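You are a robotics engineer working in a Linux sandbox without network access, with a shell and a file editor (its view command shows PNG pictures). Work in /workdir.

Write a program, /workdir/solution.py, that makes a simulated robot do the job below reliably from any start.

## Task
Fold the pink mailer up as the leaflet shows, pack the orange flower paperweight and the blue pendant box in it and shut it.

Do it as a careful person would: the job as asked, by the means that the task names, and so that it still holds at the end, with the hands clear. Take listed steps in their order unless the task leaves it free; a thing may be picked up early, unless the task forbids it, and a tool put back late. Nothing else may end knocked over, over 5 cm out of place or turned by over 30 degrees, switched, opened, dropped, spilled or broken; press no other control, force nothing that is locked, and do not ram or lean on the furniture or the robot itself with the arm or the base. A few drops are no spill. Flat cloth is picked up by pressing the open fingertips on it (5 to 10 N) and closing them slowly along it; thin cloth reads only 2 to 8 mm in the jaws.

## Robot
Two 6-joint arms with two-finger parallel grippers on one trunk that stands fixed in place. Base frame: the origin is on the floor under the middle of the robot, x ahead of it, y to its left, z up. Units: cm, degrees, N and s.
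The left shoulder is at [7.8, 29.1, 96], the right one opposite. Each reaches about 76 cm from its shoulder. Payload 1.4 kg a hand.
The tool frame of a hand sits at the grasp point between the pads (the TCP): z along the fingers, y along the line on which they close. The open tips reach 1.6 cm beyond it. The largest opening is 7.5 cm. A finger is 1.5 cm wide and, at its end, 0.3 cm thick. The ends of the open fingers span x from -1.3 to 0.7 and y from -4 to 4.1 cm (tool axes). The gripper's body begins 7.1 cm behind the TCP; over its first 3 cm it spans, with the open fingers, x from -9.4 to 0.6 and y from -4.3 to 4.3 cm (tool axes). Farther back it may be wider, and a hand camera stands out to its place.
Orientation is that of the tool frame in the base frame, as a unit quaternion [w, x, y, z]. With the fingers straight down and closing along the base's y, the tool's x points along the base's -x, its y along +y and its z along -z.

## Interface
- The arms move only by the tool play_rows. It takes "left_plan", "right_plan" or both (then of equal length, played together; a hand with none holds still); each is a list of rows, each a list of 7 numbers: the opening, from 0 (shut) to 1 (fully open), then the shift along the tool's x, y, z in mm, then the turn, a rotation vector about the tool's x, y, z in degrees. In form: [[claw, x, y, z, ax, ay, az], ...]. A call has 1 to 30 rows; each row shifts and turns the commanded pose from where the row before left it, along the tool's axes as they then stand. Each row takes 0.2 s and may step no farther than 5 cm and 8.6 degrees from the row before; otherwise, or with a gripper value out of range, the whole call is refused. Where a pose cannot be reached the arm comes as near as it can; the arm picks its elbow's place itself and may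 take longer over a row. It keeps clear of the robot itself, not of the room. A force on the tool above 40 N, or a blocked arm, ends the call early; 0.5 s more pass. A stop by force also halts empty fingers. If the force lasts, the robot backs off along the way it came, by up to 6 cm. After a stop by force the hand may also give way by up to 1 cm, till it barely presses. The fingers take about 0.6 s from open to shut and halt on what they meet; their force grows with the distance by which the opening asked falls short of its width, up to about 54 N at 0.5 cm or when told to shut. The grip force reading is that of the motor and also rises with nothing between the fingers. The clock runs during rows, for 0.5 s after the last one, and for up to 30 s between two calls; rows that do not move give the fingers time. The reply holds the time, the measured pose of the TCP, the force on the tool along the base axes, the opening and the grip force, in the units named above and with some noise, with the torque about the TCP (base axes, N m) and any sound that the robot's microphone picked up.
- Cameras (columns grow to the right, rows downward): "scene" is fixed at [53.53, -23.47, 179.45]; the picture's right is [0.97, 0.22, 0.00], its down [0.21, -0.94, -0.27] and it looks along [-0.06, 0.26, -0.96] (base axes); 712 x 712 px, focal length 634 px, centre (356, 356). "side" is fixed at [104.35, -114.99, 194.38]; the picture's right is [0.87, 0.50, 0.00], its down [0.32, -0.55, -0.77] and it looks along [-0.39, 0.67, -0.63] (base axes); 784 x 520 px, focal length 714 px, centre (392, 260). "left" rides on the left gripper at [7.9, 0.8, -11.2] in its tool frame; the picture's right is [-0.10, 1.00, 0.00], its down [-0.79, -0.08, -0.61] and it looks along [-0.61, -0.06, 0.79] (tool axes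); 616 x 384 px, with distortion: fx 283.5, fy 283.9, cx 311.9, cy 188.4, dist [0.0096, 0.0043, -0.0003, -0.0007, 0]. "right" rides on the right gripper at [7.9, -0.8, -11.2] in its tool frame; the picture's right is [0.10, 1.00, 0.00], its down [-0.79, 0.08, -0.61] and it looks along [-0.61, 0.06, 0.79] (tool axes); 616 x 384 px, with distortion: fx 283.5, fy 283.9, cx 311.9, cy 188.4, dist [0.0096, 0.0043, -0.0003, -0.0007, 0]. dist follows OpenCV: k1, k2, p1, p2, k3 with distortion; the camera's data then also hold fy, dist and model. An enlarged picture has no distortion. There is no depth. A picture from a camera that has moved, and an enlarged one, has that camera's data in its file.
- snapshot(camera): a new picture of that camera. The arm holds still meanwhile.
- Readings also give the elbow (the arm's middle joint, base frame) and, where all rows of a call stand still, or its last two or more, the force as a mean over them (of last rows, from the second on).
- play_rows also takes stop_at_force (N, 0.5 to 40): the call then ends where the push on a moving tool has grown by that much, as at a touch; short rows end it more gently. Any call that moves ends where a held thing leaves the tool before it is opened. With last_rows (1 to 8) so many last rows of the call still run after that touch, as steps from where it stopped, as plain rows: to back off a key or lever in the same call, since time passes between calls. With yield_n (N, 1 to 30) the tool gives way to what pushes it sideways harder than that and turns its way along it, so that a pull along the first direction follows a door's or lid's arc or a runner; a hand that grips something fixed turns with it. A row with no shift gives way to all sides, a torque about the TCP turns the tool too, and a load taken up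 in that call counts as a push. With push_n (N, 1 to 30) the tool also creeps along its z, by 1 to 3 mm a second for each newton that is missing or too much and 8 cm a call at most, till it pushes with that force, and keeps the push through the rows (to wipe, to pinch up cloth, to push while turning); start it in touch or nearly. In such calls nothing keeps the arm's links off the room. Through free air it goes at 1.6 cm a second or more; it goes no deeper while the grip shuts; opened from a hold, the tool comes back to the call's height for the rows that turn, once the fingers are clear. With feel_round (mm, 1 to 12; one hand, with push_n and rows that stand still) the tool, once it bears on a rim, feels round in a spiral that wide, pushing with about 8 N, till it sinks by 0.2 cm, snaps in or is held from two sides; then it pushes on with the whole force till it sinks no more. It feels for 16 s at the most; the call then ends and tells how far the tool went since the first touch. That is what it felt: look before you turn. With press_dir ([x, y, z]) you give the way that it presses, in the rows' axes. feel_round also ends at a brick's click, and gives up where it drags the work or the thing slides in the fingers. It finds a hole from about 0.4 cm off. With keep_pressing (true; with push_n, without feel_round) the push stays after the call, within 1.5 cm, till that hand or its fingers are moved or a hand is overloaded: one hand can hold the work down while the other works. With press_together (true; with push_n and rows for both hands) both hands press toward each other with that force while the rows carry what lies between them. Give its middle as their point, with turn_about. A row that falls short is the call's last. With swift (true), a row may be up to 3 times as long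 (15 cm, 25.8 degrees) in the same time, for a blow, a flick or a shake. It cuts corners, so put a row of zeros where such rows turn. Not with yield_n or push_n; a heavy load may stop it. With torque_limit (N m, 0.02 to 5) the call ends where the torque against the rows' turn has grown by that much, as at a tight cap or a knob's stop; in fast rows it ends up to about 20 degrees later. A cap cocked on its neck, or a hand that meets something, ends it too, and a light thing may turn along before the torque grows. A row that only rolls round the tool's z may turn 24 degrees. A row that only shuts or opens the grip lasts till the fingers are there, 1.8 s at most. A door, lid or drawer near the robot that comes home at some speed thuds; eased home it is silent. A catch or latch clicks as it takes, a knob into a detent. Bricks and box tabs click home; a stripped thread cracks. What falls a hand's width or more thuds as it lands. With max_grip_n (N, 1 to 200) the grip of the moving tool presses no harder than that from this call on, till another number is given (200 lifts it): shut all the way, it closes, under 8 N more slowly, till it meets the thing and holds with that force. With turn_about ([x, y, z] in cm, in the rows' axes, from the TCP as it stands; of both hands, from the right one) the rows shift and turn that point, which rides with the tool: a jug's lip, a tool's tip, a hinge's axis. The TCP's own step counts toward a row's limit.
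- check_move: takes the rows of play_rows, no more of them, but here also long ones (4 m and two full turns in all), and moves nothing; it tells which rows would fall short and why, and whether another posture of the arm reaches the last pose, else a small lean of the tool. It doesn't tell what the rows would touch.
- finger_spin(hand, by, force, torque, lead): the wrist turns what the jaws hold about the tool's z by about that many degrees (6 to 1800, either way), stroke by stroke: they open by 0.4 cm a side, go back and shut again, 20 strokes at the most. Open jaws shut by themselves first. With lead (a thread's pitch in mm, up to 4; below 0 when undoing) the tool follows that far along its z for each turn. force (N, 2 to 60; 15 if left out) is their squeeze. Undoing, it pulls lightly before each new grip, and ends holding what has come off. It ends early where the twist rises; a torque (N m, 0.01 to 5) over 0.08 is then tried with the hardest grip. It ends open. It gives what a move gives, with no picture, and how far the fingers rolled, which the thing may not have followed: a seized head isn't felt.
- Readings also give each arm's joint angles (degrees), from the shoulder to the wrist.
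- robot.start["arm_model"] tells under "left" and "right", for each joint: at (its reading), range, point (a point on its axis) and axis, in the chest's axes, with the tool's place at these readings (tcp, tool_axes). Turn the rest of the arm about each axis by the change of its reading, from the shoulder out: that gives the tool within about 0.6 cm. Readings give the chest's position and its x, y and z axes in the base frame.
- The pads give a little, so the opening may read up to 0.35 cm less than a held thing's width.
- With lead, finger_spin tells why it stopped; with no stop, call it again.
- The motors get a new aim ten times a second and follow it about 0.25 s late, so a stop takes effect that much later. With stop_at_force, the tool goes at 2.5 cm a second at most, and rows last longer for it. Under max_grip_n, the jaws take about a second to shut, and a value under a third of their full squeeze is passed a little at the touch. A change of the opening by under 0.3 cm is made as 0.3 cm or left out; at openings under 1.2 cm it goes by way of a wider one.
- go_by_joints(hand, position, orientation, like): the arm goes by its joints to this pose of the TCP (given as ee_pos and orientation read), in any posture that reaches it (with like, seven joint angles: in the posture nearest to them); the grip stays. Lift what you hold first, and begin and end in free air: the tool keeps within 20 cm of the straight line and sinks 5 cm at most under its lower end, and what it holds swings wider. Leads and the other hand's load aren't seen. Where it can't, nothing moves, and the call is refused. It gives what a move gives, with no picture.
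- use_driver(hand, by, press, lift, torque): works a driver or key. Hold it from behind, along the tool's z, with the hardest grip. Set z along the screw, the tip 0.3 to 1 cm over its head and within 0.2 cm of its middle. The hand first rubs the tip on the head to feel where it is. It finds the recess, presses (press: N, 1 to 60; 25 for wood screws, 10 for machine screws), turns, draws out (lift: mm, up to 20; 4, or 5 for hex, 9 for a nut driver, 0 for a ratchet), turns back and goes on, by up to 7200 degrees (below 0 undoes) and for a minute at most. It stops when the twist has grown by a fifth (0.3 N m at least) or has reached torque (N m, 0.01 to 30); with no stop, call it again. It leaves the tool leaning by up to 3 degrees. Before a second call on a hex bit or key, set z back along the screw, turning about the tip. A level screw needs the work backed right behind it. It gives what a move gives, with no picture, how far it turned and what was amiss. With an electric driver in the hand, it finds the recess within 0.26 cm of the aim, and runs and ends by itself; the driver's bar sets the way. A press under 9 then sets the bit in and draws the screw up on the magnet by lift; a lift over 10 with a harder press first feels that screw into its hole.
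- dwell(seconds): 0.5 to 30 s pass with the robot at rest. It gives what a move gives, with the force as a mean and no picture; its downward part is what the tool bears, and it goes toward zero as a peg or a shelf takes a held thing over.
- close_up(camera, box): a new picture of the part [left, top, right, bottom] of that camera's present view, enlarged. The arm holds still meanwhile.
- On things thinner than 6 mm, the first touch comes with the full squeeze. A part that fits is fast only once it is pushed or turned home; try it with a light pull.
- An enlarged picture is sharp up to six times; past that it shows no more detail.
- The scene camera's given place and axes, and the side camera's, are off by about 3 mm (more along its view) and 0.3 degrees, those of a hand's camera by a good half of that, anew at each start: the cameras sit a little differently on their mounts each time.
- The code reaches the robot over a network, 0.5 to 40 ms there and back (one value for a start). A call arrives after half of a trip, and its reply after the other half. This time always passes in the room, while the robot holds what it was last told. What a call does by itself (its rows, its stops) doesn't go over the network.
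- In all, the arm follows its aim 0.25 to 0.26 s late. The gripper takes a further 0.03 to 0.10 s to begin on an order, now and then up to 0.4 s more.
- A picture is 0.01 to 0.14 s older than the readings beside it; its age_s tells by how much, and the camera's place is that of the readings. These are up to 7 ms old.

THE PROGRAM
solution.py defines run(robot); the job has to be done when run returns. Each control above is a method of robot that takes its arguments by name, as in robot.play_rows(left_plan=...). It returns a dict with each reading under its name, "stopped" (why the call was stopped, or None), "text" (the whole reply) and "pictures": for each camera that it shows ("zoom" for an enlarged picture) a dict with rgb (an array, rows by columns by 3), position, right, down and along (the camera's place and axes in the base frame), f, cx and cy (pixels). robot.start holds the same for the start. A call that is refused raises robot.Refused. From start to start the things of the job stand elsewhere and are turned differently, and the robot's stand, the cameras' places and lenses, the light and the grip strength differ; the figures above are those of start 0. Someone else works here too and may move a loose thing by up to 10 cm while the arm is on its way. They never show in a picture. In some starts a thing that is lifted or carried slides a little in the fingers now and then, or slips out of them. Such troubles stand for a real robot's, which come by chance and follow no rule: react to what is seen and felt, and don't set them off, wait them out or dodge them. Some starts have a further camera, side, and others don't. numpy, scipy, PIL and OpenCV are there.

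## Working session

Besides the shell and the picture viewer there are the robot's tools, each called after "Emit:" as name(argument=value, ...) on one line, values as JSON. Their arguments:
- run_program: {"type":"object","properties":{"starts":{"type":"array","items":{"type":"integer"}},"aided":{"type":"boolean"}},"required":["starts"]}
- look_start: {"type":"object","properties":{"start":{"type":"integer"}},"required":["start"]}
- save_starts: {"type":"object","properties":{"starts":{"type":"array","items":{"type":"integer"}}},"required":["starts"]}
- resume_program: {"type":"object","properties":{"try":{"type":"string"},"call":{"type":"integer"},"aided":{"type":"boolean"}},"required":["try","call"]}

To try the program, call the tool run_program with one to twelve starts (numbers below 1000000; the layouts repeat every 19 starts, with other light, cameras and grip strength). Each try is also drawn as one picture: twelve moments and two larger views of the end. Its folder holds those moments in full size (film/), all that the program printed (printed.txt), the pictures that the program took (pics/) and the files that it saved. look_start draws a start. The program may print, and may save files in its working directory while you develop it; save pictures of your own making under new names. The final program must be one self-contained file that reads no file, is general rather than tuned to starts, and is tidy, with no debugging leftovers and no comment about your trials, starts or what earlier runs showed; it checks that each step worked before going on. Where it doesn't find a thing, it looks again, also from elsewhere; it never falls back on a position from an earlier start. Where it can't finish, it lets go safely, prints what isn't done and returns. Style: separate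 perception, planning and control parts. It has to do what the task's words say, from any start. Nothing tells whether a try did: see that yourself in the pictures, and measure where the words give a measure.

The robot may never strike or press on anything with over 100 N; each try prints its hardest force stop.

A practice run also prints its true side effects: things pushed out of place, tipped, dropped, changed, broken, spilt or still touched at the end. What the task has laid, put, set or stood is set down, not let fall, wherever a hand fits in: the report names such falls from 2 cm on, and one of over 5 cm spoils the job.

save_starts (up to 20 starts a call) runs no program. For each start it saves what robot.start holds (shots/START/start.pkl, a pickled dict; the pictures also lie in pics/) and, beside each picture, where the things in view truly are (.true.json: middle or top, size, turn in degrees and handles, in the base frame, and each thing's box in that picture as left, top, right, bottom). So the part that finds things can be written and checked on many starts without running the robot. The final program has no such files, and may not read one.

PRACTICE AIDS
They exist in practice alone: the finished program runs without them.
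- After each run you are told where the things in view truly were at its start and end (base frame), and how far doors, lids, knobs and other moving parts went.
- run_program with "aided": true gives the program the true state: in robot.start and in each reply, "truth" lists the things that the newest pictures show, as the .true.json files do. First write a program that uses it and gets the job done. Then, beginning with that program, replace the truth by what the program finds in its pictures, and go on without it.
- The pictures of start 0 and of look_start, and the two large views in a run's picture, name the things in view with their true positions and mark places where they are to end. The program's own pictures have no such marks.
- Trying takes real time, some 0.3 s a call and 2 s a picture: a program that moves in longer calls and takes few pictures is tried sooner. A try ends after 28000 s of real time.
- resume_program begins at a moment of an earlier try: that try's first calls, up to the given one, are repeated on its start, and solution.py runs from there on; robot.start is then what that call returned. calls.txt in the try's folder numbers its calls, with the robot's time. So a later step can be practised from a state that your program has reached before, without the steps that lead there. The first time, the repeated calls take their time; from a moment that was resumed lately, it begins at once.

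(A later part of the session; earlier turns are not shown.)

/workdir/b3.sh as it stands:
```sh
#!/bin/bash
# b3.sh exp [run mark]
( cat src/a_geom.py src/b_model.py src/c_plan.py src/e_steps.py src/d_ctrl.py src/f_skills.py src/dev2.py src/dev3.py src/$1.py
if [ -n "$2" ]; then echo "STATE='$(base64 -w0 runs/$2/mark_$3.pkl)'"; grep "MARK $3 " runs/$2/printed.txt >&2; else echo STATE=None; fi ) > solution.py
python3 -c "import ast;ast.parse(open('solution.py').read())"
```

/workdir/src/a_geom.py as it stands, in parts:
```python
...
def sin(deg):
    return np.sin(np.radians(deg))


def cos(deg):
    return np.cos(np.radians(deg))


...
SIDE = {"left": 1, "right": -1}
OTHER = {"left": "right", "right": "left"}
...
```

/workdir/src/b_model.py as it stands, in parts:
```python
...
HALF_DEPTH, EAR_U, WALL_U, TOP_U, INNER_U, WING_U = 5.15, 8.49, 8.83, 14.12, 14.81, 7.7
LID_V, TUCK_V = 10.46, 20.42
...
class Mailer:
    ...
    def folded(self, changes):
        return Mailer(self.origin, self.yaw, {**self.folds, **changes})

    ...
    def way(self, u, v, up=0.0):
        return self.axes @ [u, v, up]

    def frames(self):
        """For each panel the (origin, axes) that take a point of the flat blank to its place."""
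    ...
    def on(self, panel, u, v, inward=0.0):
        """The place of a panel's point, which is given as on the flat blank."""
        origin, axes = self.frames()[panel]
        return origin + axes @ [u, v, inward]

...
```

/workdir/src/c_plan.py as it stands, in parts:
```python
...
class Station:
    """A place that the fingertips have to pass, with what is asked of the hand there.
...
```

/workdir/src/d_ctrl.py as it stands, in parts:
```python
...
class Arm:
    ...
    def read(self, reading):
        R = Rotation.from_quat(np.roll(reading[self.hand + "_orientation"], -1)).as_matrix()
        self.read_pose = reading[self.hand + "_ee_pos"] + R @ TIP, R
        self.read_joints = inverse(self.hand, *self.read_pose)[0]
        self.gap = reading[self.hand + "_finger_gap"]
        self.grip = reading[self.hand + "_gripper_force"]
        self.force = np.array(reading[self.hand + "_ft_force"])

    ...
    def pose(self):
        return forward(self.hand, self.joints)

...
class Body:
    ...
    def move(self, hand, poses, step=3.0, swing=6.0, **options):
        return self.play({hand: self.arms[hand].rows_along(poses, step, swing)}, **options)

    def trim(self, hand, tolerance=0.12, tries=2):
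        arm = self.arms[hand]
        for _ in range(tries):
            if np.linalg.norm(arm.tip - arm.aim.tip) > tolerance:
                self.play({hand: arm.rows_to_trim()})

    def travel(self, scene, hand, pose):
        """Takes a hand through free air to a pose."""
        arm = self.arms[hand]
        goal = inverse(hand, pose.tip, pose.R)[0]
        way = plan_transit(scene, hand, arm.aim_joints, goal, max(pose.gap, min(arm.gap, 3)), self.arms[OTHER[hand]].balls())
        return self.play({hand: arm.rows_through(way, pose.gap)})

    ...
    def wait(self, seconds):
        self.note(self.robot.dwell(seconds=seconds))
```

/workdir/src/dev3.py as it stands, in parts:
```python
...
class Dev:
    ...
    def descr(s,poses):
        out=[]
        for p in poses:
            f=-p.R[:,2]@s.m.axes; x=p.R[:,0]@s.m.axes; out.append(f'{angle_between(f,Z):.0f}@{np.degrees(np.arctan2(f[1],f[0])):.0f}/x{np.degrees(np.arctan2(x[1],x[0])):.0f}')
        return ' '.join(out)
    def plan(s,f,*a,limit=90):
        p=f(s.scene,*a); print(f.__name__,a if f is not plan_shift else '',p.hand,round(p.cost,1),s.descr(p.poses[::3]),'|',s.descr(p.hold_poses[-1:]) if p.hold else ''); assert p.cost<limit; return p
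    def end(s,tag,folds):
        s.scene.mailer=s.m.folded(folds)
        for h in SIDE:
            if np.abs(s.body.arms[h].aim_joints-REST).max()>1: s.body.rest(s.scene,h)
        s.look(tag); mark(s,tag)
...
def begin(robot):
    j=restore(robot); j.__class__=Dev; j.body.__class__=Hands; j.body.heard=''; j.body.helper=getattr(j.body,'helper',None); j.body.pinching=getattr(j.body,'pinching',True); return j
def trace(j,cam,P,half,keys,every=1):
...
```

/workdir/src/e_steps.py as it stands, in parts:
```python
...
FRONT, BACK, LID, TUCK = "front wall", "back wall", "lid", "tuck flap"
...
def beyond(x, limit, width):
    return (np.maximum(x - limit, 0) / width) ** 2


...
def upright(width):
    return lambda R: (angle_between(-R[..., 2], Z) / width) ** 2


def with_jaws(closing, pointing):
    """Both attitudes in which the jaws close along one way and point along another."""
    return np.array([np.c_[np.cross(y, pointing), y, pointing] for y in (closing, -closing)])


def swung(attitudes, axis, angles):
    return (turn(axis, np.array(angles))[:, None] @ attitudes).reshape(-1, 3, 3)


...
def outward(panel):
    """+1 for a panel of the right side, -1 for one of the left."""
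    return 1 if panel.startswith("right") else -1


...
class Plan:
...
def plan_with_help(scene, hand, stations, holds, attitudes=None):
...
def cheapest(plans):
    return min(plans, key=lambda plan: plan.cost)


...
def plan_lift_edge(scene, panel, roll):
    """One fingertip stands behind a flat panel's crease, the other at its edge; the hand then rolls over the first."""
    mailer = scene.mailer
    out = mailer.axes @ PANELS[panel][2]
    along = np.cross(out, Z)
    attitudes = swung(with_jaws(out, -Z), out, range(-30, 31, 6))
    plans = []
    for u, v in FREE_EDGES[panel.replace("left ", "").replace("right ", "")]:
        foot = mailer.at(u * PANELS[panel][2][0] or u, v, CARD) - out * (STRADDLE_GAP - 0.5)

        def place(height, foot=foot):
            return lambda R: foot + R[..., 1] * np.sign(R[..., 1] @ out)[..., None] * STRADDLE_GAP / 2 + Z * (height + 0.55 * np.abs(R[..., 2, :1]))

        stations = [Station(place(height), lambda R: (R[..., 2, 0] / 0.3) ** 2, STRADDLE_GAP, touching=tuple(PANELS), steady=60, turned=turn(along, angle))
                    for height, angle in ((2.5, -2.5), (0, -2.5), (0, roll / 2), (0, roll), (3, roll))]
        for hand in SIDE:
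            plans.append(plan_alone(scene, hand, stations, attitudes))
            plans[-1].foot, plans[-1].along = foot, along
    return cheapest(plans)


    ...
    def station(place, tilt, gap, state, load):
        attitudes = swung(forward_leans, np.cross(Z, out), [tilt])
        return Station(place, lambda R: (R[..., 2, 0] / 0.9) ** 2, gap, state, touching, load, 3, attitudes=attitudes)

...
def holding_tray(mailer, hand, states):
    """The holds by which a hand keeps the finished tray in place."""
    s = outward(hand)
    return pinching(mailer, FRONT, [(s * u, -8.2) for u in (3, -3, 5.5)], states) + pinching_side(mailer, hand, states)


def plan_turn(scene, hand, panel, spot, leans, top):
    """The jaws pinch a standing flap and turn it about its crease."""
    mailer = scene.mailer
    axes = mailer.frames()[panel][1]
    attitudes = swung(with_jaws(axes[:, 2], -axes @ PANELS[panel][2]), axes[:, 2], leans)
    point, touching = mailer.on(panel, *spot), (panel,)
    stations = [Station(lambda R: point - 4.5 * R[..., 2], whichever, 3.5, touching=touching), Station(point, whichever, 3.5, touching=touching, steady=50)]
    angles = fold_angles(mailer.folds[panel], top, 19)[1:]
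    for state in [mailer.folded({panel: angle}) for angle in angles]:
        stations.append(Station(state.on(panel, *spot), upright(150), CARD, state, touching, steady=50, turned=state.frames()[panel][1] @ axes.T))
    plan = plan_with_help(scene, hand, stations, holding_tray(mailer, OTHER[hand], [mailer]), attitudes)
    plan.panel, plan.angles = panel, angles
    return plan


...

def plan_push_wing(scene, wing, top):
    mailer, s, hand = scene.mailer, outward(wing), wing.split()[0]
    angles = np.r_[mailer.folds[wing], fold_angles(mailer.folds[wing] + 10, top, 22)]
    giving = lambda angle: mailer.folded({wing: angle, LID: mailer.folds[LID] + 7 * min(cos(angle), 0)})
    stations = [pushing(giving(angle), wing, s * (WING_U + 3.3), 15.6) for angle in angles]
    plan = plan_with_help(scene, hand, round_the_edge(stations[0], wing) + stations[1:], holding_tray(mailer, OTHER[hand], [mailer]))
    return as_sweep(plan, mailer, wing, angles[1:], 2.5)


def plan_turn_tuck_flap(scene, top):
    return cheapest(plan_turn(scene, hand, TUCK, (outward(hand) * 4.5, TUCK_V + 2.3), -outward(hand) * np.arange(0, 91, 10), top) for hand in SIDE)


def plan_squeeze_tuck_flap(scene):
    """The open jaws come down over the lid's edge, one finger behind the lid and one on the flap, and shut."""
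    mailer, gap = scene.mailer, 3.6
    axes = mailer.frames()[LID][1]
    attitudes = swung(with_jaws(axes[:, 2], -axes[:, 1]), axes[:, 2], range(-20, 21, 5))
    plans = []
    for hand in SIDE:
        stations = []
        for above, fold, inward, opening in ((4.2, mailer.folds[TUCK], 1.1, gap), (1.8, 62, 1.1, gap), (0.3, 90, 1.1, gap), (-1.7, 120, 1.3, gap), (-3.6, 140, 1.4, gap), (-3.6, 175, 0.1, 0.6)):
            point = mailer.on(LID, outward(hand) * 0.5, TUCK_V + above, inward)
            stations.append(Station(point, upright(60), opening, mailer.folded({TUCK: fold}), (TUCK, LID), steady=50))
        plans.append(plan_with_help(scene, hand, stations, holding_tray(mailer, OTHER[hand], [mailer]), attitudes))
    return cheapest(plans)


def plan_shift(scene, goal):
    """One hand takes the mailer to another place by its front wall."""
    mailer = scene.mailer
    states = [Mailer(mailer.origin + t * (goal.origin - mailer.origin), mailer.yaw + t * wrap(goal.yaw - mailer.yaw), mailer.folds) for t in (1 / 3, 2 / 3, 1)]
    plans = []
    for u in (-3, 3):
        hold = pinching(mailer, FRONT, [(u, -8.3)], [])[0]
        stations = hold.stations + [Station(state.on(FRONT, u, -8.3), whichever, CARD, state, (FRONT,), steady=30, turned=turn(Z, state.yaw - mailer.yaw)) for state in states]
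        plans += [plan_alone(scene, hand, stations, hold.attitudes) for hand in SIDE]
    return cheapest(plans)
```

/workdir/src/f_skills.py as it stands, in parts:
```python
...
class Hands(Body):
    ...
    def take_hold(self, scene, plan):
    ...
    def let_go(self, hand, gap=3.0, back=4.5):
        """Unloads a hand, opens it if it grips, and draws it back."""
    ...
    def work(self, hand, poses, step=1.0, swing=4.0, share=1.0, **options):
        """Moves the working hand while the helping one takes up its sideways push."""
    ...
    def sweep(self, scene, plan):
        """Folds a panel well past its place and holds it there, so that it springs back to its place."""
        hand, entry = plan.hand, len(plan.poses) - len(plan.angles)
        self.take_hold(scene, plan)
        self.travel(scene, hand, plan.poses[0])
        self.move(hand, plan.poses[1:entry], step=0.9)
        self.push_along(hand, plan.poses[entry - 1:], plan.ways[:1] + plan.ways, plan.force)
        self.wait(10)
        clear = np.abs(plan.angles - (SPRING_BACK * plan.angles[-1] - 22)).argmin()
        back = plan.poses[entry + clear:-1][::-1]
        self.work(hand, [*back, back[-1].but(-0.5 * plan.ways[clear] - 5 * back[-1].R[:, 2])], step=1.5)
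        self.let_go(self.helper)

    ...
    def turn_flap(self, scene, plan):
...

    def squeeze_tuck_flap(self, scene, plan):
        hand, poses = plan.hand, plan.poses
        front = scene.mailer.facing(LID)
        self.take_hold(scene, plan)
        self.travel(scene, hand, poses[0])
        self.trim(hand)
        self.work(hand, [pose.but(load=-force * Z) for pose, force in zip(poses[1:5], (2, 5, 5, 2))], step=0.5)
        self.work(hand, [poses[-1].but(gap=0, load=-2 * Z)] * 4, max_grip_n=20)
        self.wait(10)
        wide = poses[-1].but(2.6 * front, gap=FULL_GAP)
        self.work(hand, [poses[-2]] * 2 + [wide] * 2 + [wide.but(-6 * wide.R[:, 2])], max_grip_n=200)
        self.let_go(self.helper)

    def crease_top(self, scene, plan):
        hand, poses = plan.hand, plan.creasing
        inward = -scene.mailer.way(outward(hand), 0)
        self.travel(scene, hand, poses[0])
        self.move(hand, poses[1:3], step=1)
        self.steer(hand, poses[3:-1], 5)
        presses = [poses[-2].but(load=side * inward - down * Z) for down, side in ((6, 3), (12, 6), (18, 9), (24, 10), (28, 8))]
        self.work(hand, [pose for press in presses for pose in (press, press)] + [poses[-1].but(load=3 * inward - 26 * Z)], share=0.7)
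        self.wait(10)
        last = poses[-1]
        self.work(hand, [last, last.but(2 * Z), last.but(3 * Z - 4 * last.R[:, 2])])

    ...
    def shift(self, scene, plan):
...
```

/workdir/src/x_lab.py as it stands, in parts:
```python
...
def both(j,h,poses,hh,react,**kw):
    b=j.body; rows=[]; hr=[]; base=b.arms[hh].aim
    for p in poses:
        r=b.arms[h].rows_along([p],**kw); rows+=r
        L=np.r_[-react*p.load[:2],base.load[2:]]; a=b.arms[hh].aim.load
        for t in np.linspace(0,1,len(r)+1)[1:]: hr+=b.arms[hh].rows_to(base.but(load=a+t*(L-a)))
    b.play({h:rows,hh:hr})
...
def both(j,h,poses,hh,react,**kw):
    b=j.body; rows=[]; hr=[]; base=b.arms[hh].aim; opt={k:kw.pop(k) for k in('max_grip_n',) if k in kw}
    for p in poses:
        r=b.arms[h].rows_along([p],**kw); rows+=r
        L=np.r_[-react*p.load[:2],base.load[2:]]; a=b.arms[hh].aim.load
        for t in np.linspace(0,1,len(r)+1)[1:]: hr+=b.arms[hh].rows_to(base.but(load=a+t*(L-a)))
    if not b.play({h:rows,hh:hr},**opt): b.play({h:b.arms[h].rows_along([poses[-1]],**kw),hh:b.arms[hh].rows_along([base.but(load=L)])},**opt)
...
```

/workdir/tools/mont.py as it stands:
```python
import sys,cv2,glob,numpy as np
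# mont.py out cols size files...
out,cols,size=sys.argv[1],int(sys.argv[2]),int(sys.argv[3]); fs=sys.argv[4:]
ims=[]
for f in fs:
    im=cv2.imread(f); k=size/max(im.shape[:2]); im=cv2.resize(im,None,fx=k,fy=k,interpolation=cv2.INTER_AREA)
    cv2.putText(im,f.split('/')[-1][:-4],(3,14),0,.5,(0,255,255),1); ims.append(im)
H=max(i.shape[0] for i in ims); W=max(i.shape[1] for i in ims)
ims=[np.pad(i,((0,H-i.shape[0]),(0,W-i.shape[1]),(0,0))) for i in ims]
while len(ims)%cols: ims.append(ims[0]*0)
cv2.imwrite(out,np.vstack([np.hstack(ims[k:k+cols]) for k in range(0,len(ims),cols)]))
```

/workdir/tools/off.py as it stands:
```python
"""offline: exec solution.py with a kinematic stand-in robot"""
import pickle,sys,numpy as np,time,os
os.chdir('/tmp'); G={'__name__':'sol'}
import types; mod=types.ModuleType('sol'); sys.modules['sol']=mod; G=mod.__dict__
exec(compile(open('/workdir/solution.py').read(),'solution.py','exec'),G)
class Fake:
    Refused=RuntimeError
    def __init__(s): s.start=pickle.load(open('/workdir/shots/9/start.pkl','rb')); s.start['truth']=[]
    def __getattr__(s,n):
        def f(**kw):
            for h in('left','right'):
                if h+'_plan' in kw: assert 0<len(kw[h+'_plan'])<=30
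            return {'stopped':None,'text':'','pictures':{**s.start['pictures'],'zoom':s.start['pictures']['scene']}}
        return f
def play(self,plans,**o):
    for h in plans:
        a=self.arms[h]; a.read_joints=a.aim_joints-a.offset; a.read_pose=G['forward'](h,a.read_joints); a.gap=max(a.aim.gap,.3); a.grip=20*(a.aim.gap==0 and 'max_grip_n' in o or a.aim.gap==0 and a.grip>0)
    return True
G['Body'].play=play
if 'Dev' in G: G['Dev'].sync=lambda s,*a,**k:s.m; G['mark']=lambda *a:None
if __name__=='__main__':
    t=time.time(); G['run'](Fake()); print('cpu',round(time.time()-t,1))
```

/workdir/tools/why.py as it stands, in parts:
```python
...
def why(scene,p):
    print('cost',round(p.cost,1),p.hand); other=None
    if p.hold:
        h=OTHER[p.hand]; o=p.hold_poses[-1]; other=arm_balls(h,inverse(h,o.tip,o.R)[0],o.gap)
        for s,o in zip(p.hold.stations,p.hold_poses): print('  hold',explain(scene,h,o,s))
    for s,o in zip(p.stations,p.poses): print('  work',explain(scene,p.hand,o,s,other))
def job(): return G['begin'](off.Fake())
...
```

```bash
cd /workdir && head -20 runs/075_start9/printed.txt | cut -c1-200; ls runs/075_start9/pics | grep png | tr '\n' ' '
```

```text
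plan_turn_wing ('right lid wing', 108) right 13.4 45@2/x-2 44@-34/x-38 43@-90/x-90 | 50@-179/x179
TRLW | moved [0.  0.2] 0.0 tilt 0 FW=90 BW=90 L=-1 RFE=89 RBE=89 ROW=90 RWT=85 RIW=94 RLW=63 LFE=89 LBE=89 LOW=90 LWT=82 LIW=97 LLW=90
MARK TRLW call 439 t 0
plan_push_wing ('right lid wing', 152) right 11.9 24@-45/x-149 24@-45/x-149 32@-54/x-149 | 50@-180/x180
  444 l [-0.9, 62.8] L [ 3.2  -5.44  3.34] R [ 33.41 -11.87  38.11] moved [0.01 0.3 ] 1 gaps 0.28 3.51
   push 8 30 1.4 [0.16 0.08 0.05] [0.25 0.09 0.16]
  449 rl [-0.6, 85.0] L [ 3.25 -5.45  3.4 ] R [ 7.67  0.77 10.43] moved [0.01 0.3 ] 1 gaps 0.28 0.0
   push 14 30 0.5 [ 0.67 -0.18  0.15] [ 0.82 -0.17  0.29]
   push 17 30 1.0 [ 0.94 -0.29  0.1 ] [ 0.55 -0.17  0.12]
   push 20 30 1.4 [ 1.17 -0.36 -0.14] [ 0.44 -0.25 -0.04]
   push 24 30 1.4 [ 1.34 -0.33 -0.46] [ 0.31 -0.24 -0.18]
  454 rl [-9.3, 116.7] L [ 3.26 -5.56  3.34] R [ 5.05  2.98 11.03] moved [0.01 0.3 ] 1 gaps 0.28 0.0
   push 28 30 1.4 [ 1.39 -0.31 -0.71] [ 0.2  -0.26 -0.22]
   push 30 30 1.0 [ 1.42 -0.3  -0.88] [ 0.09 -0.35 -0.2 ]
  460 l [-1.4, 60.9] L [-2.21 -5.08  7.92] R [11.16  0.31 15.06] moved [0.01 0.4 ] 1 gaps 2.98 0.0
RLW | moved [0.01 0.4 ] 1.0 tilt 0 FW=89 BW=89 L=-1 RFE=89 RBE=89 ROW=90 RWT=85 RIW=94 RLW=61 LFE=89 LBE=89 LOW=90 LWT=82 LIW=97 LLW=90
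MARK RLW call 463 t 0
plan_shift  left 0.5 10@-4/x-180 10@1/x-175 | 
S | moved [0.23 0.16] 0.0 tilt 0 FW=90 BW=89 L=-1 RFE=89 RBE=89 ROW=90 RWT=85 RIW=94 RLW=61 LFE=89 LBE=89 LOW=90 LWT=82 LIW=97 LLW=90
MARK S call 471 t 0
481_zoom.png 499_zoom.png 504_zoom.png 510_zoom.png 515_zoom.png 521_zoom.png 524_zoom.png 532_zoom.png 550_zoom.png 552_zoom.png 555_zoom.png 557_zoom.png 559_zoom.png 561_zoom.png 563_zoom.png 565_zoom.png 567_zoom.png 569_zoom.png 572_zoom.png 574_zoom.png 576_zoom.png 579_zoom.png 
```

```bash
cd /workdir && P=runs/075_start9/pics && python3 tools/mont.py pics/m.png 3 480 $P/499_zoom.png $P/504_zoom.png $P/510_zoom.png $P/565_zoom.png $P/567_zoom.png $P/569_zoom.png; sed -n '/^504/,/^509/p' runs/075_start9/calls.txt
```

```text
504 976.7 s close_up
505 978.7 s play_rows
506 978.7 s close_up
507 989.2 s dwell
508 992.2 s play_rows
509 992.2 s close_up
```

View /workdir/pics/m.png

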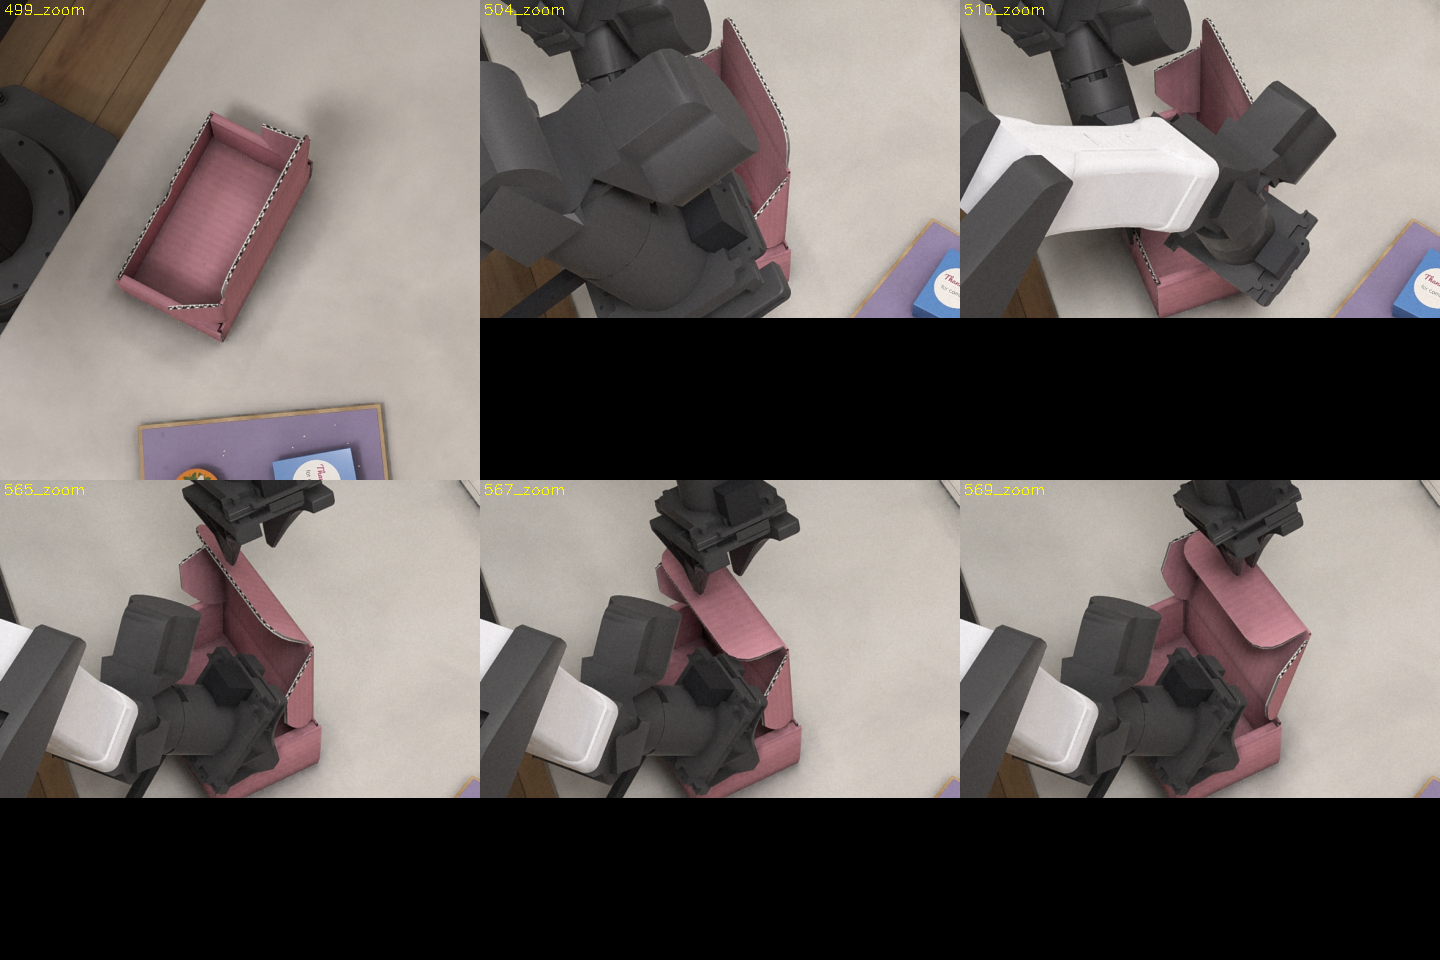

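```bash
cd /workdir && python3 - <<'E'
s=open('src/e_steps.py').read()
s=s.replace("s * (WING_U + 3.3), 15.6) for angle in angles]","s * (WING_U + np.interp(angle, [90, 150], [2.4, 2.9])), 15.4) for angle in angles]")
a=s.index('    mailer, gap = scene.mailer, 3.6'); b=s.index('def plan_shift(')
s=s[:a]+'''    mailer = scene.mailer
    axes = mailer.frames()[LID][1]
    attitudes = swung(with_jaws(axes[:, 2], -axes[:, 1]), axes[:, 2], range(-20, 21, 5))
    plans = []
    for hand in SIDE:
        stations = []
        for above, fold, ahead, behind in ((5, mailer.folds[TUCK], 2.3, 3.2), (1.8, 62, 2.4, 3.1), (0.1, 92, 2.9, 2.6), (-1.5, 118, 2.9, 2), (-2.6, 130, 2.9, 0.6), (-3.8, 140, 2.7, 0.4), (-3.8, 175, 0.5, 0.2)):
            point = mailer.on(LID, outward(hand) * 0.5, TUCK_V + above, (ahead - behind) / 2)
            stations.append(Station(point, upright(60), ahead + behind, mailer.folded({TUCK: fold}), (TUCK, LID), steady=50))
        holds = holding_tray(mailer, OTHER[hand], [stations[k].mailer for k in (2, 3)])
        plans.append(plan_with_help(scene, hand, stations, holds, attitudes))
    return cheapest(plans)


'''+s[b:]
s=s.replace("plan = plan_with_help(scene, hand, stations, holding_tray(mailer, OTHER[hand], [mailer]), attitudes)","plan = plan_with_help(scene, hand, stations, holding_tray(mailer, OTHER[hand], [stations[-1].mailer]), attitudes)")
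open('src/e_steps.py','w').write(s)
s=open('src/f_skills.py').read()
s=s.replace("zip(poses[1:5], (2, 5, 5, 2))","zip(poses[1:6], (2, 5, 5, 5, 3))")
s=s.replace('''        self.move(hand, plan.poses[1:entry], step=0.9)
''','''        self.move(hand, plan.poses[1:entry], step=0.9)
        self.trim(hand, 0.25, 1)
''')
open('src/f_skills.py','w').write(s)
E
cat > src/e43.py <<'E'
def run(robot):
    j=begin(robot); b=j.body; w='right lid wing'; b.way_back=4.5
    off=trace(j,'side',(0,3,10),14,(LID,w),2); j.sweep(plan_push_wing,w,152); off()
    j.shift((45,12),-80); b.turn_flap(j.scene,j.plan(plan_turn_tuck_flap,90)); j.end('TT',{TUCK:53})
    p=j.plan(plan_squeeze_tuck_flap); off=trace(j,'side',(0,3,10),14,(LID,TUCK),1); b.squeeze_tuck_flap(j.scene,p); off(); j.end('SQ',{TUCK:104})
E
./b3.sh e43 075_start9 TRLW && timeout 300 python3 tools/off.py | grep plan
```

```text
plan_push_wing ('right lid wing', 152) right 12.0 24@-45/x-149 24@-45/x-149 32@-54/x-149 | 50@-180/x180
plan_shift  right 2.7 30@-1/x0 30@5/x6 | 
plan_turn_tuck_flap (90,) right 15.8 80@0/x-6 82@-6/x73 90@-10/x80 | 20@-179/x180
plan_squeeze_tuck_flap () left 62.5 20@177/x0 20@177/x0 20@177/x0 | 55@-90/x-90MARK TRLW call 439 t 0
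```

Emit:
resume_program(try="075_start9", call=439, aided=true)

```text
start 9: the program ran to its end; ended at 1001 s after 79 calls; force stops 0; side effects: none; picture: runs/076_start9/film.png
truly, at the start (base frame, cm): pink mailer middle [41.8, 21.4, 74.1], turned -86.0 degrees; orange flower paperweight middle [52.8, -17.4, 76.2], turned -56.0 degrees; pink mailer inside top [42.2, 21.4, 74.3], turned -86.0 degrees; blue pendant box middle [61.5, -11.5, 76.1], turned -51.0 degrees; pink mailer front wall middle [34.1, 20.8, 74.1], turned to 0.0 degrees (shut 90.0, open 0.0); pink mailer left front ear middle [33.4, 31.5, 74.1], turned to -0.0 degrees (shut 90.0, open 0.0); pink mailer right front ear middle [35.0, 10.1, 74.1], turned to -0.0 degrees (shut 90.0, open 0.0); pink mailer left outer wall middle [41.0, 32.8, 74.1], turned to -0.0 degrees (shut 90.0, open 0.0); pink mailer right outer wall middle [42.7, 9.9, 74.1], turned to -0.0 degrees (shut 90.0, open 0.0); pink mailer left wall top middle [40.8, 35.8, 74.1], turned to -0.0 degrees (shut 90.0, open 0.0); pink mailer back wall middle [49.6, 21.9, 74.1], turned to -0.0 degrees (shut 90.0, open 0.0); pink mailer left inner wall middle [40.6, 38.7, 74.1], turned to -0.0 degrees (shut 90.0, open 0.0); pink mailer right wall top middle [42.9, 6.9, 74.1], turned to -0.0 degrees (shut 90.0, open 0.0); pink mailer left back ear middle [48.7, 32.6, 74.1], turned to 0.0 degrees (shut 90.0, open 0.0); pink mailer right back ear middle [50.3, 11.2, 74.1], turned to 0.0 degrees (shut 90.0, open 0.0); pink mailer right inner wall middle [43.1, 4.0, 74.1], turned to -0.0 degrees (shut 90.0, open 0.0)
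truly, at the end (base frame, cm): pink mailer middle [45.0, 12.0, 74.1], turned -79.0 degrees; orange flower paperweight middle [52.8, -17.4, 76.2], turned -56.0 degrees; blue pendant box middle [61.5, -11.5, 76.1], turned -51.0 degrees; pink mailer left lid wing middle [46.8, 20.2, 84.6], turned to 89.4 degrees (shut 90.0, open 0.0); pink mailer tuck flap middle [48.2, 12.6, 88.9], turned to 103.5 degrees (shut 90.0, open 0.0); pink mailer left wall top middle [43.4, 20.3, 79.5], turned to 81.9 degrees (shut 90.0, open 0.0); pink mailer lid middle [50.2, 13.0, 84.4], turned to -1.4 degrees (shut 90.0, open 0.0); pink mailer left front ear middle [40.5, 19.8, 76.7], turned to 89.4 degrees (shut 90.0, open 0.0); pink mailer left outer wall middle [43.3, 20.7, 76.8], turned to 89.5 degrees (shut 90.0, open 0.0); pink mailer left inner wall middle [43.4, 20.0, 77.0], turned to 97.3 degrees (shut 90.0, open 0.0); pink mailer front wall middle [40.0, 11.0, 76.8], turned to 89.9 degrees (shut 90.0, open 0.0); pink mailer right lid wing middle [50.6, 4.0, 84.6], turned to 50.4 degrees (shut 90.0, open 0.0); pink mailer back wall middle [50.1, 13.0, 76.8], turned to 89.9 degrees (shut 90.0, open 0.0); pink mailer right wall top middle [46.7, 3.6, 79.5], turned to 84.5 degrees (shut 90.0, open 0.0)
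truly, parts that move: pink mailer front wall turns from 90 (shut) to 0 (open) degrees: 0 at the start, 0 to 90 on the way, 89.9 at the end; pink mailer left front ear turns from 90 (shut) to 0 (open) degrees: -0 at the start, -0 to 89.4 on the way, 89.4 at the end; pink mailer right front ear turns from 90 (shut) to 0 (open) degrees: -0 at the start, -0 to 89.4 on the way, 89.4 at the end; pink mailer left outer wall turns from 90 (shut) to 0 (open) degrees: -0 at the start, -0 to 89.5 on the way, 89.5 at the end; pink mailer right outer wall turns from 90 (shut) to 0 (open) degrees: -0 at the start, -0 to 89.8 on the way, 89.5 at the end; pink mailer left wall top turns from 90 (shut) to 0 (open) degrees: -0 at the start, -0 to 81.9 on the way, 81.9 at the end; pink mailer back wall turns from 90 (shut) to 0 (open) degrees: -0 at the start, -0 to 90.5 on the way, 89.9 at the end; pink mailer left inner wall turns from 90 (shut) to 0 (open) degrees: -0 at the start, -0 to 97.3 on the way, 97.3 at the end
  3.37] R [ 6.07  2.76 10.75] moved [-0.09  0.3 ] 1 gaps 0.28 0.0
   push 22 26 0.5 [ 1.35  0.18 -0.66] [ 0.27 -0.09 -0.15]
   push 26 26 0.1 [ 1.55  0.19 -1.06] [ 0.34 -0.18 -0.3 ]
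  458 rl [-1.3, 50.2] L [ 3.08 -5.29  3.41] R [11.22  0.97 14.7 ] moved [-0.19  0.4 ] 2 gaps 0.28 0.0
  461 l [-1.3, 50.2] L [-1.94 -5.15  7.88] R [11.28  0.86 14.86] moved [-0.19  0.4 ] 2 gaps 2.98 0.0
  464 r [-1.3, 50.2] L [-25.97  -9.4   38.05] R [ 33.35 -11.7   38.57] moved [-0.19  0.4 ] 2 gaps 2.98 0.0
RLW | moved [-0.19  0.4 ] 2.0 tilt 0 FW=90 BW=89 L=-1 RFE=89 RBE=89 ROW=90 RWT=85 RIW=94 RLW=50 LFE=89 LBE=89 LOW=90 LWT=82 LIW=97 LLW=90
MARK RLW call 465 t 0
plan_shift  left 0.5 10@-3/x-180 10@2/x-175 | 
S | moved [0.03 0.2 ] 0.0 tilt 0 FW=90 BW=89 L=-1 RFE=89 RBE=89 ROW=90 RWT=85 RIW=94 RLW=50 LFE=89 LBE=89 LOW=90 LWT=82 LIW=97 LLW=90
MARK S call 473 t 0
plan_turn_tuck_flap (90,) right 20.6 70@1/x-5 74@-12/x57 89@-20/x70 | 20@-179/x180
TT | moved [-0.02 -0.1 ] 1.0 tilt 0 FW=90 BW=90 L=2 TF=48 RFE=89 RBE=89 ROW=90 RWT=85 RIW=94 RLW=50 LFE=89 LBE=89 LOW=90 LWT=82 LIW=97 LLW=89
MARK TT call 490 t 0
plan_squeeze_tuck_flap () left 22.4 20@-176/x179 20@-176/x179 20@-176/x179 | 55@-90/x-90
  492 r [1.6, 48.5] L [-19.88  -8.99  38.03] R [ 8.85 -6.59  6.44] moved [0. 0.] 0 gaps 2.97 3.53
  494 r [1.6, 48.5] L [-19.88  -8.99  38.05] R [8.59 0.69 3.02] moved [0. 0.] 0 gaps 2.97 3.53
  496 r [1.6, 48.5] L [-19.9   -8.98  38.09] R [8.38 1.   3.22] moved [0. 0.] 0 gaps 2.97 0.92
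  498 r [1.6, 48.5] L [-19.9   -8.98  38.1 ] R [8.27 0.77 2.86] moved [0. 0.] 0 gaps 2.97 0.92
  500 l [1.6, 48.5] L [-0.52  4.87 20.48] R [8.28 0.74 2.83] moved [0. 0.] 0 gaps 5.47 0.92
  502 l [1.6, 48.5] L [-0.22  5.46 20.37] R [8.28 0.74 2.83] moved [0. 0.] 0 gaps 5.47 0.92
  504 l [1.6, 48.5] L [-0.43  5.07 20.13] R [8.28 0.74 2.83] moved [0. 0.] 0 gaps 5.47 0.92
  506 lr [4.2, 143.1] L [-0.6  3.  11.5] R [8.29 0.75 2.82] moved [0. 0.] 0 gaps 3.12 0.92
  508 lr [1.2, 167.2] L [-0.69  4.41 11.23] R [8.3  0.85 2.83] moved [-0.02 -0.1 ] 0 gaps 1.27 0.9
  511 lr [-1.4, 103.5] L [-2.27  2.07 16.95] R [8.3  0.85 2.83] moved [-0.02 -0.1 ] 0 gaps 7.5 0.9
  513 r [-1.4, 103.5] L [-2.41  1.87 17.02] R [8.46 1.21 3.33] moved [-0.02 -0.1 ] 0 gaps 7.5 3.0
  515 r [-1.4, 103.5] L [-2.42  1.89 17.05] R [ 8.35 -5.29  7.63] moved [-0.02 -0.1 ] 0 gaps 7.5 3.0
SQ | moved [-0.02 -0.1 ] 0.0 tilt 0 FW=90 BW=90 L=-1 TF=104 RFE=89 RBE=89 ROW=90 RWT=84 RIW=95 RLW=50 LFE=89 LBE=89 LOW=90 LWT=82 LIW=97 LLW=89
MARK SQ call 518 t 0
```

```bash
cd /workdir && head -16 runs/076_start9/printed.txt | cut -c1-200; P=runs/076_start9/pics; python3 tools/mont.py pics/m.png 3 560 $(ls $P/*zoom.png | head -7 | tail -6)
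```

```text
plan_push_wing ('right lid wing', 152) right 12.0 24@-45/x-149 24@-45/x-149 32@-54/x-149 | 50@-180/x180
  442 l [-1.1, 62.8] L [ 2.94 -5.61  3.24] R [ 33.62 -10.99  38.09] moved [0. 0.] 0 gaps 2.98 3.51
  445 l [-1.0, 62.8] L [ 3.23 -5.42  3.39] R [ 33.53 -11.88  38.12] moved [-0.09  0.3 ] 1 gaps 0.28 3.51
  448 r [-1.0, 62.8] L [ 3.22 -5.43  3.38] R [10.69  3.36 10.32] moved [-0.09  0.3 ] 1 gaps 0.28 0.0
   push 8 26 1.4 [ 0.12  0.08 -0.03] [0.16 0.06 0.07]
  451 rl [0.5, 63.3] L [ 3.3  -5.44  3.44] R [7.6  0.9  9.98] moved [-0.09  0.3 ] 1 gaps 0.28 0.0
   push 14 26 0.5 [ 1.37  0.2  -0.33] [ 1.49 -0.18  0.54]
   push 18 26 0.5 [ 1.28  0.2  -0.43] [ 0.12 -0.12 -0.05]
  454 rl [-10.6, 84.3] L [ 3.27 -5.52  3.37] R [ 6.07  2.76 10.75] moved [-0.09  0.3 ] 1 gaps 0.28 0.0
   push 22 26 0.5 [ 1.35  0.18 -0.66] [ 0.27 -0.09 -0.15]
   push 26 26 0.1 [ 1.55  0.19 -1.06] [ 0.34 -0.18 -0.3 ]
  458 rl [-1.3, 50.2] L [ 3.08 -5.29  3.41] R [11.22  0.97 14.7 ] moved [-0.19  0.4 ] 2 gaps 0.28 0.0
  461 l [-1.3, 50.2] L [-1.94 -5.15  7.88] R [11.28  0.86 14.86] moved [-0.19  0.4 ] 2 gaps 2.98 0.0
  464 r [-1.3, 50.2] L [-25.97  -9.4   38.05] R [ 33.35 -11.7   38.57] moved [-0.19  0.4 ] 2 gaps 2.98 0.0
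RLW | moved [-0.19  0.4 ] 2.0 tilt 0 FW=90 BW=89 L=-1 RFE=89 RBE=89 ROW=90 RWT=85 RIW=94 RLW=50 LFE=89 LBE=89 LOW=90 LWT=82 LIW=97 LLW=90
MARK RLW call 465 t 0
```

View /workdir/pics/m.png

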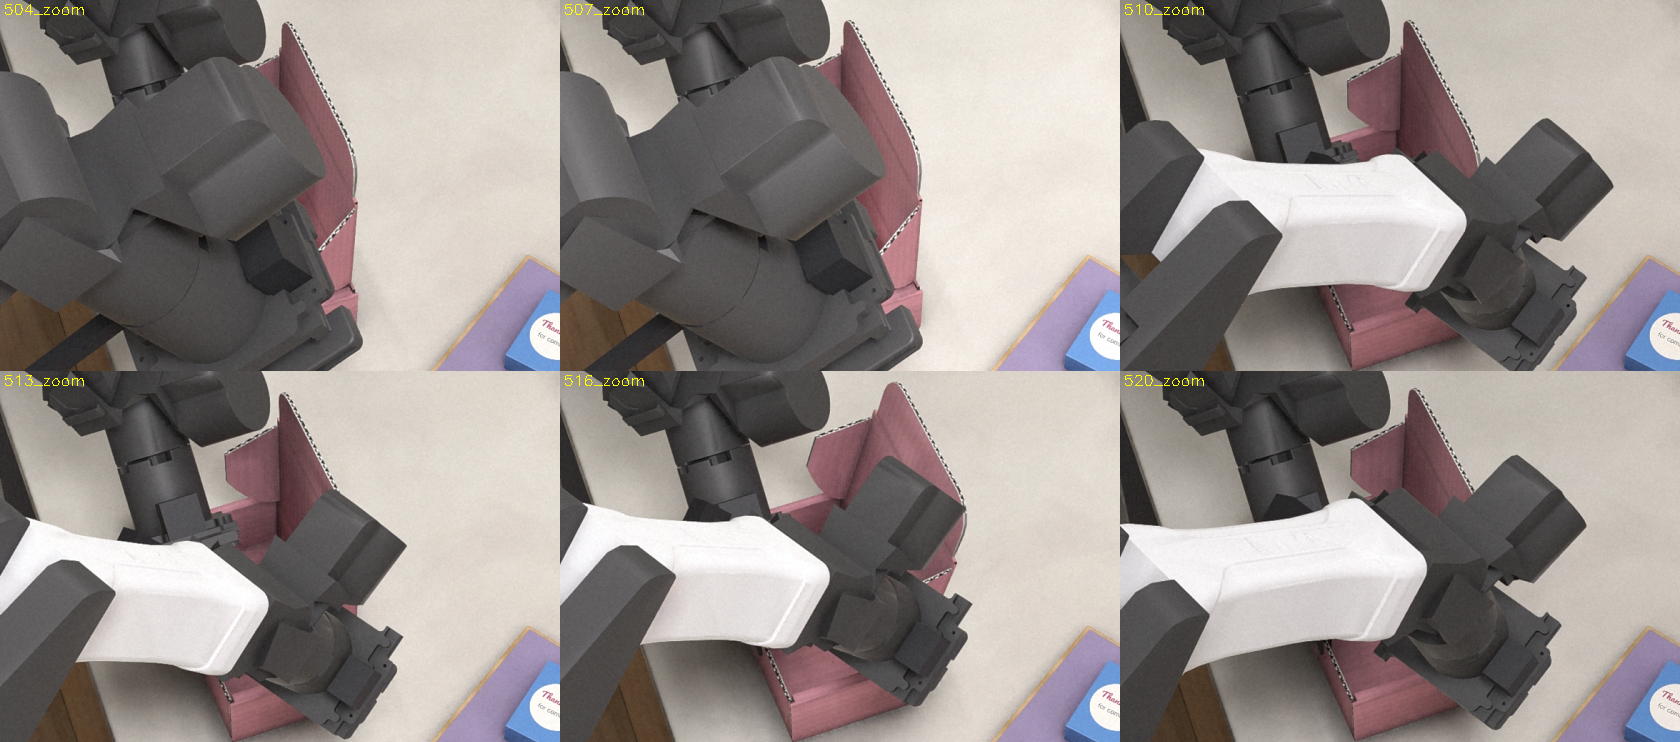

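```bash
cd /workdir && python3 - <<'E'
s=open('src/e_steps.py').read()
a=s.index('def plan_push_wing('); b=s.index('def plan_turn_tuck_flap(')
s=s[:a]+s[b:]
a=s.index('def plan_squeeze_tuck_flap('); b=s.index('def plan_shift(')
s=s[:a]+'''def plan_squeeze(scene, hands, flap, stroke, leans, liking):
    """The jaws, one finger behind the lid, wipe a half folded flap toward the lid and shut on both.

    The stroke lists (u, v, the flap's fold, the fingers' room before and behind the lid, their push).
    """
    mailer, plans = scene.mailer, []
    axes = mailer.frames()[LID][1]
    attitudes = swung(with_jaws(axes[:, 2], -axes[:, 1]), axes[:, 2], leans)
    stations = [Station(mailer.on(LID, u, v, (ahead - behind) / 2), liking, ahead + behind, mailer.folded({flap: fold}), (flap, LID, TUCK), push, 50)
                for u, v, fold, ahead, behind, push in stroke]
    for hand in hands:
        holds = holding_tray(mailer, OTHER[hand], [station.mailer for station in stations[2:4]])
        plans.append(plan_with_help(scene, hand, stations, holds, attitudes))
    return cheapest(plans)


def plan_squeeze_wing(scene, wing):
    s, start = outward(wing), scene.mailer.folds[wing]
    inward = scene.mailer.way(-s, 0)
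    stroke = [(s * u, v, fold, ahead, behind, force * inward) for u, v, fold, ahead, behind, force in (
        (13.5, 18.5, start, 2.4, 1.6, 0), (12.2, 16.3, start, 2.4, 1.6, 0), (8.4, 16.3, 90, 2.4, 1.1, 3), (6.6, 16.3, 122, 2.6, 0.6, 3.5),
        (5.1, 16.3, 135, 2.7, 0.4, 3), (5.1, 16.3, 150, 2.1, 0.15, 1), (5.1, 16.3, 90, 5.2, 2.3, 0), (11, 22, 90, 5.2, 2.3, 0))]
    overhang = lambda R: np.maximum(-R[..., 2] @ inward, -(R[..., 2] * cos(40) + R[..., 0] * sin(40)) @ inward)
    return plan_squeeze(scene, [wing.split()[0]], wing, stroke, s * np.arange(-50, -4, 5), lambda R: beyond(overhang(R), 0.05, 0.1) + upright(70)(R))


def plan_squeeze_tuck_flap(scene):
    stroke = [(0, TUCK_V + above, fold, ahead, behind, -force * Z) for above, fold, ahead, behind, force in (
        (5, scene.mailer.folds[TUCK], 2.3, 3.2, 0), (1.8, 62, 2.4, 3.1, 2), (0.1, 92, 2.9, 2.6, 5), (-1.5, 118, 2.9, 2, 5), (-2.6, 130, 2.9, 0.6, 5),
        (-3.8, 140, 2.7, 0.4, 3), (-3.8, 175, 0.45, 0.15, 2), (-3.8, 140, 2.7, 0.4, 0), (-3.8, 104, 6.4, 1.1, 0), (2.2, 104, 6.4, 1.1, 0))]
    return plan_squeeze(scene, SIDE, TUCK, stroke, range(-20, 21, 5), upright(60))


'''+s[b:]
open('src/e_steps.py','w').write(s)
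s=open('src/f_skills.py').read()
a=s.index('    def squeeze_tuck_flap('); b=s.index('    def crease_top(')
s=s[:a]+'''    def squeeze_flap(self, scene, plan):
        hand, poses = plan.hand, plan.poses
        shut = np.argmin([pose.gap for pose in poses])
        self.take_hold(scene, plan)
        self.travel(scene, hand, poses[0])
        self.trim(hand)
        self.work(hand, poses[1:shut], step=0.5)
        self.work(hand, [poses[shut]] * 4, max_grip_n=22)
        self.wait(10)
        self.work(hand, [pose for pose in poses[shut + 1:] for _ in range(2)], max_grip_n=200)
        self.let_go(self.helper)

'''+s[b:]
open('src/f_skills.py','w').write(s)
E
cat > src/e43.py <<'E'
def run(robot):
    j=begin(robot); b=j.body; w='right lid wing'; b.way_back=4.5
    p=j.plan(plan_squeeze_wing,w); off=trace(j,'side',(0,3,10),14,(LID,w),1); b.squeeze_flap(j.scene,p); off(); j.end('RW',{w:90})
    j.shift((45,12),-80); b.turn_flap(j.scene,j.plan(plan_turn_tuck_flap,90)); j.end('TT',{TUCK:53})
    b.squeeze_flap(j.scene,j.plan(plan_squeeze_tuck_flap)); j.end('SQ',{TUCK:104})
E
./b3.sh e43 075_start9 TRLW;  cat > /tmp/t.py <<'E'
import sys; sys.path.insert(0,'/workdir/tools')
from why import *
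j=job(); p=plan_squeeze_wing(j.scene,'right lid wing'); print(j.descr(p.poses),j.descr(p.hold_poses)); why(j.scene,p)
E
timeout 500 python3 /tmp/t.py;  timeout 300 python3 tools/off.py | grep plan
```

```text
50@1/x-1 50@1/x-1 50@1/x-1 50@1/x-1 50@1/x-1 50@1/x-1 50@1/x-1 50@1/x-1 20@-179/x180 20@-179/x180 20@-179/x180 20@-179/x180
cost 24.9 right
  hold spare 34 q [ 32.  25. 109.  35.  73. -56.] like 0.2 room 1.8 [(2.3, 'left lid wing', 'finger11'), (4.4, 'front wall', 'finger3')]
  hold spare 34 q [ 34.  32. 110.  27.  74. -54.] like 0.0 room 0.9 [(1.5, 'left lid wing', 'palm'), (2.1, 'tuck flap', 'wrist')]
  hold spare 34 q [ 34.  32. 110.  27.  74. -54.] like 0.0 room 0.9 [(1.5, 'left lid wing', 'palm'), (2.1, 'tuck flap', 'wrist')]
  hold spare 34 q [ 34.  32. 110.  27.  74. -54.] like 0.0 room 0.9 [(1.5, 'left lid wing', 'palm'), (2.1, 'tuck flap', 'wrist')]
  work spare 25 q [ 13.  36.  86.  46.  41. -72.] like 0.5 room 7.3 [(7.2, 'lid', 'finger13'), (8.1, 'right lid wing', 'finger8')] arms 9.9
  work spare 26 q [ 15.  38.  88.  40.  42. -69.] like 0.5 room 5.7 [(6.0, 'lid', 'finger13'), (6.7, 'tuck flap', 'finger14')] arms 8.5
  work spare 26 q [ 19.  38.  88.  34.  43. -62.] like 0.5 room 2.9 [(3.4, 'tuck flap', 'finger13'), (3.5, 'lid', 'palm')] arms 4.8
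  work spare 26 q [ 22.  38.  88.  32.  44. -59.] like 0.5 room 1.4 [(1.8, 'right lid wing', 'finger12'), (1.8, 'tuck flap', 'finger13')] arms 2.9
  work spare 25 q [ 24.  39.  87.  30.  45. -57.] like 0.5 room 0.3 [(0.8, 'tuck flap', 'finger13'), (1.6, 'right lid wing', 'finger12')] arms 1.5
  work spare 25 q [ 24.  39.  86.  31.  45. -57.] like 0.5 room 0.1 [(0.6, 'tuck flap', 'finger13'), (1.7, 'lid', 'finger11')] arms 1.6
  work spare 26 q [ 24.  38.  88.  30.  45. -57.] like 0.5 room 1.1 [(1.7, 'tuck flap', 'palm'), (2.4, 'right lid wing', 'finger12')] arms 1.4
  work spare 24 q [ 16.  32.  84.  48.  42. -67.] like 0.5 room 7.9 [(8.0, 'lid', 'finger11'), (8.1, 'right lid wing', 'finger8')] arms 7.2
plan_squeeze_wing ('right lid wing',) right 24.9 50@1/x-1 50@1/x-1 50@1/x-1 | 20@-179/x180
plan_shift  left 2.5 30@-179/x180 30@-173/x-174 | 
plan_turn_tuck_flap (90,) right 16.2 80@0/x-6 82@-6/x73 90@-10/x80 | 20@-179/x180
plan_squeeze_tuck_flap () left 3803.5 20@177/x0 20@177/x-180 20@177/x-180 20@177/x-180 | 55@-90/x-90MARK TRLW call 439 t 0
Traceback (most recent call last):
  File "/workdir/tools/off.py", line 22, in <module>
    t=time.time(); G['run'](Fake()); print('cpu',round(time.time()-t,1))
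                   ~~~~~~~~^^^^^^^^
  File "solution.py", line 1309, in run
    b.squeeze_flap(j.scene,j.plan(plan_squeeze_tuck_flap)); j.end('SQ',{TUCK:104})
                           ~~~~~~^^^^^^^^^^^^^^^^^^^^^^^^
  File "solution.py", line 1277, in plan
    p=f(s.scene,*a); print(f.__name__,a if f is not plan_shift else '',p.hand,round(p.cost,1),s.descr(p.poses[::3]),'|',s.descr(p.hold_poses[-1:]) if p.hold else ''); assert p.cost<limit; return p
                                                                                                                                                                              ^^^^^^^^^^^^
AssertionError
```

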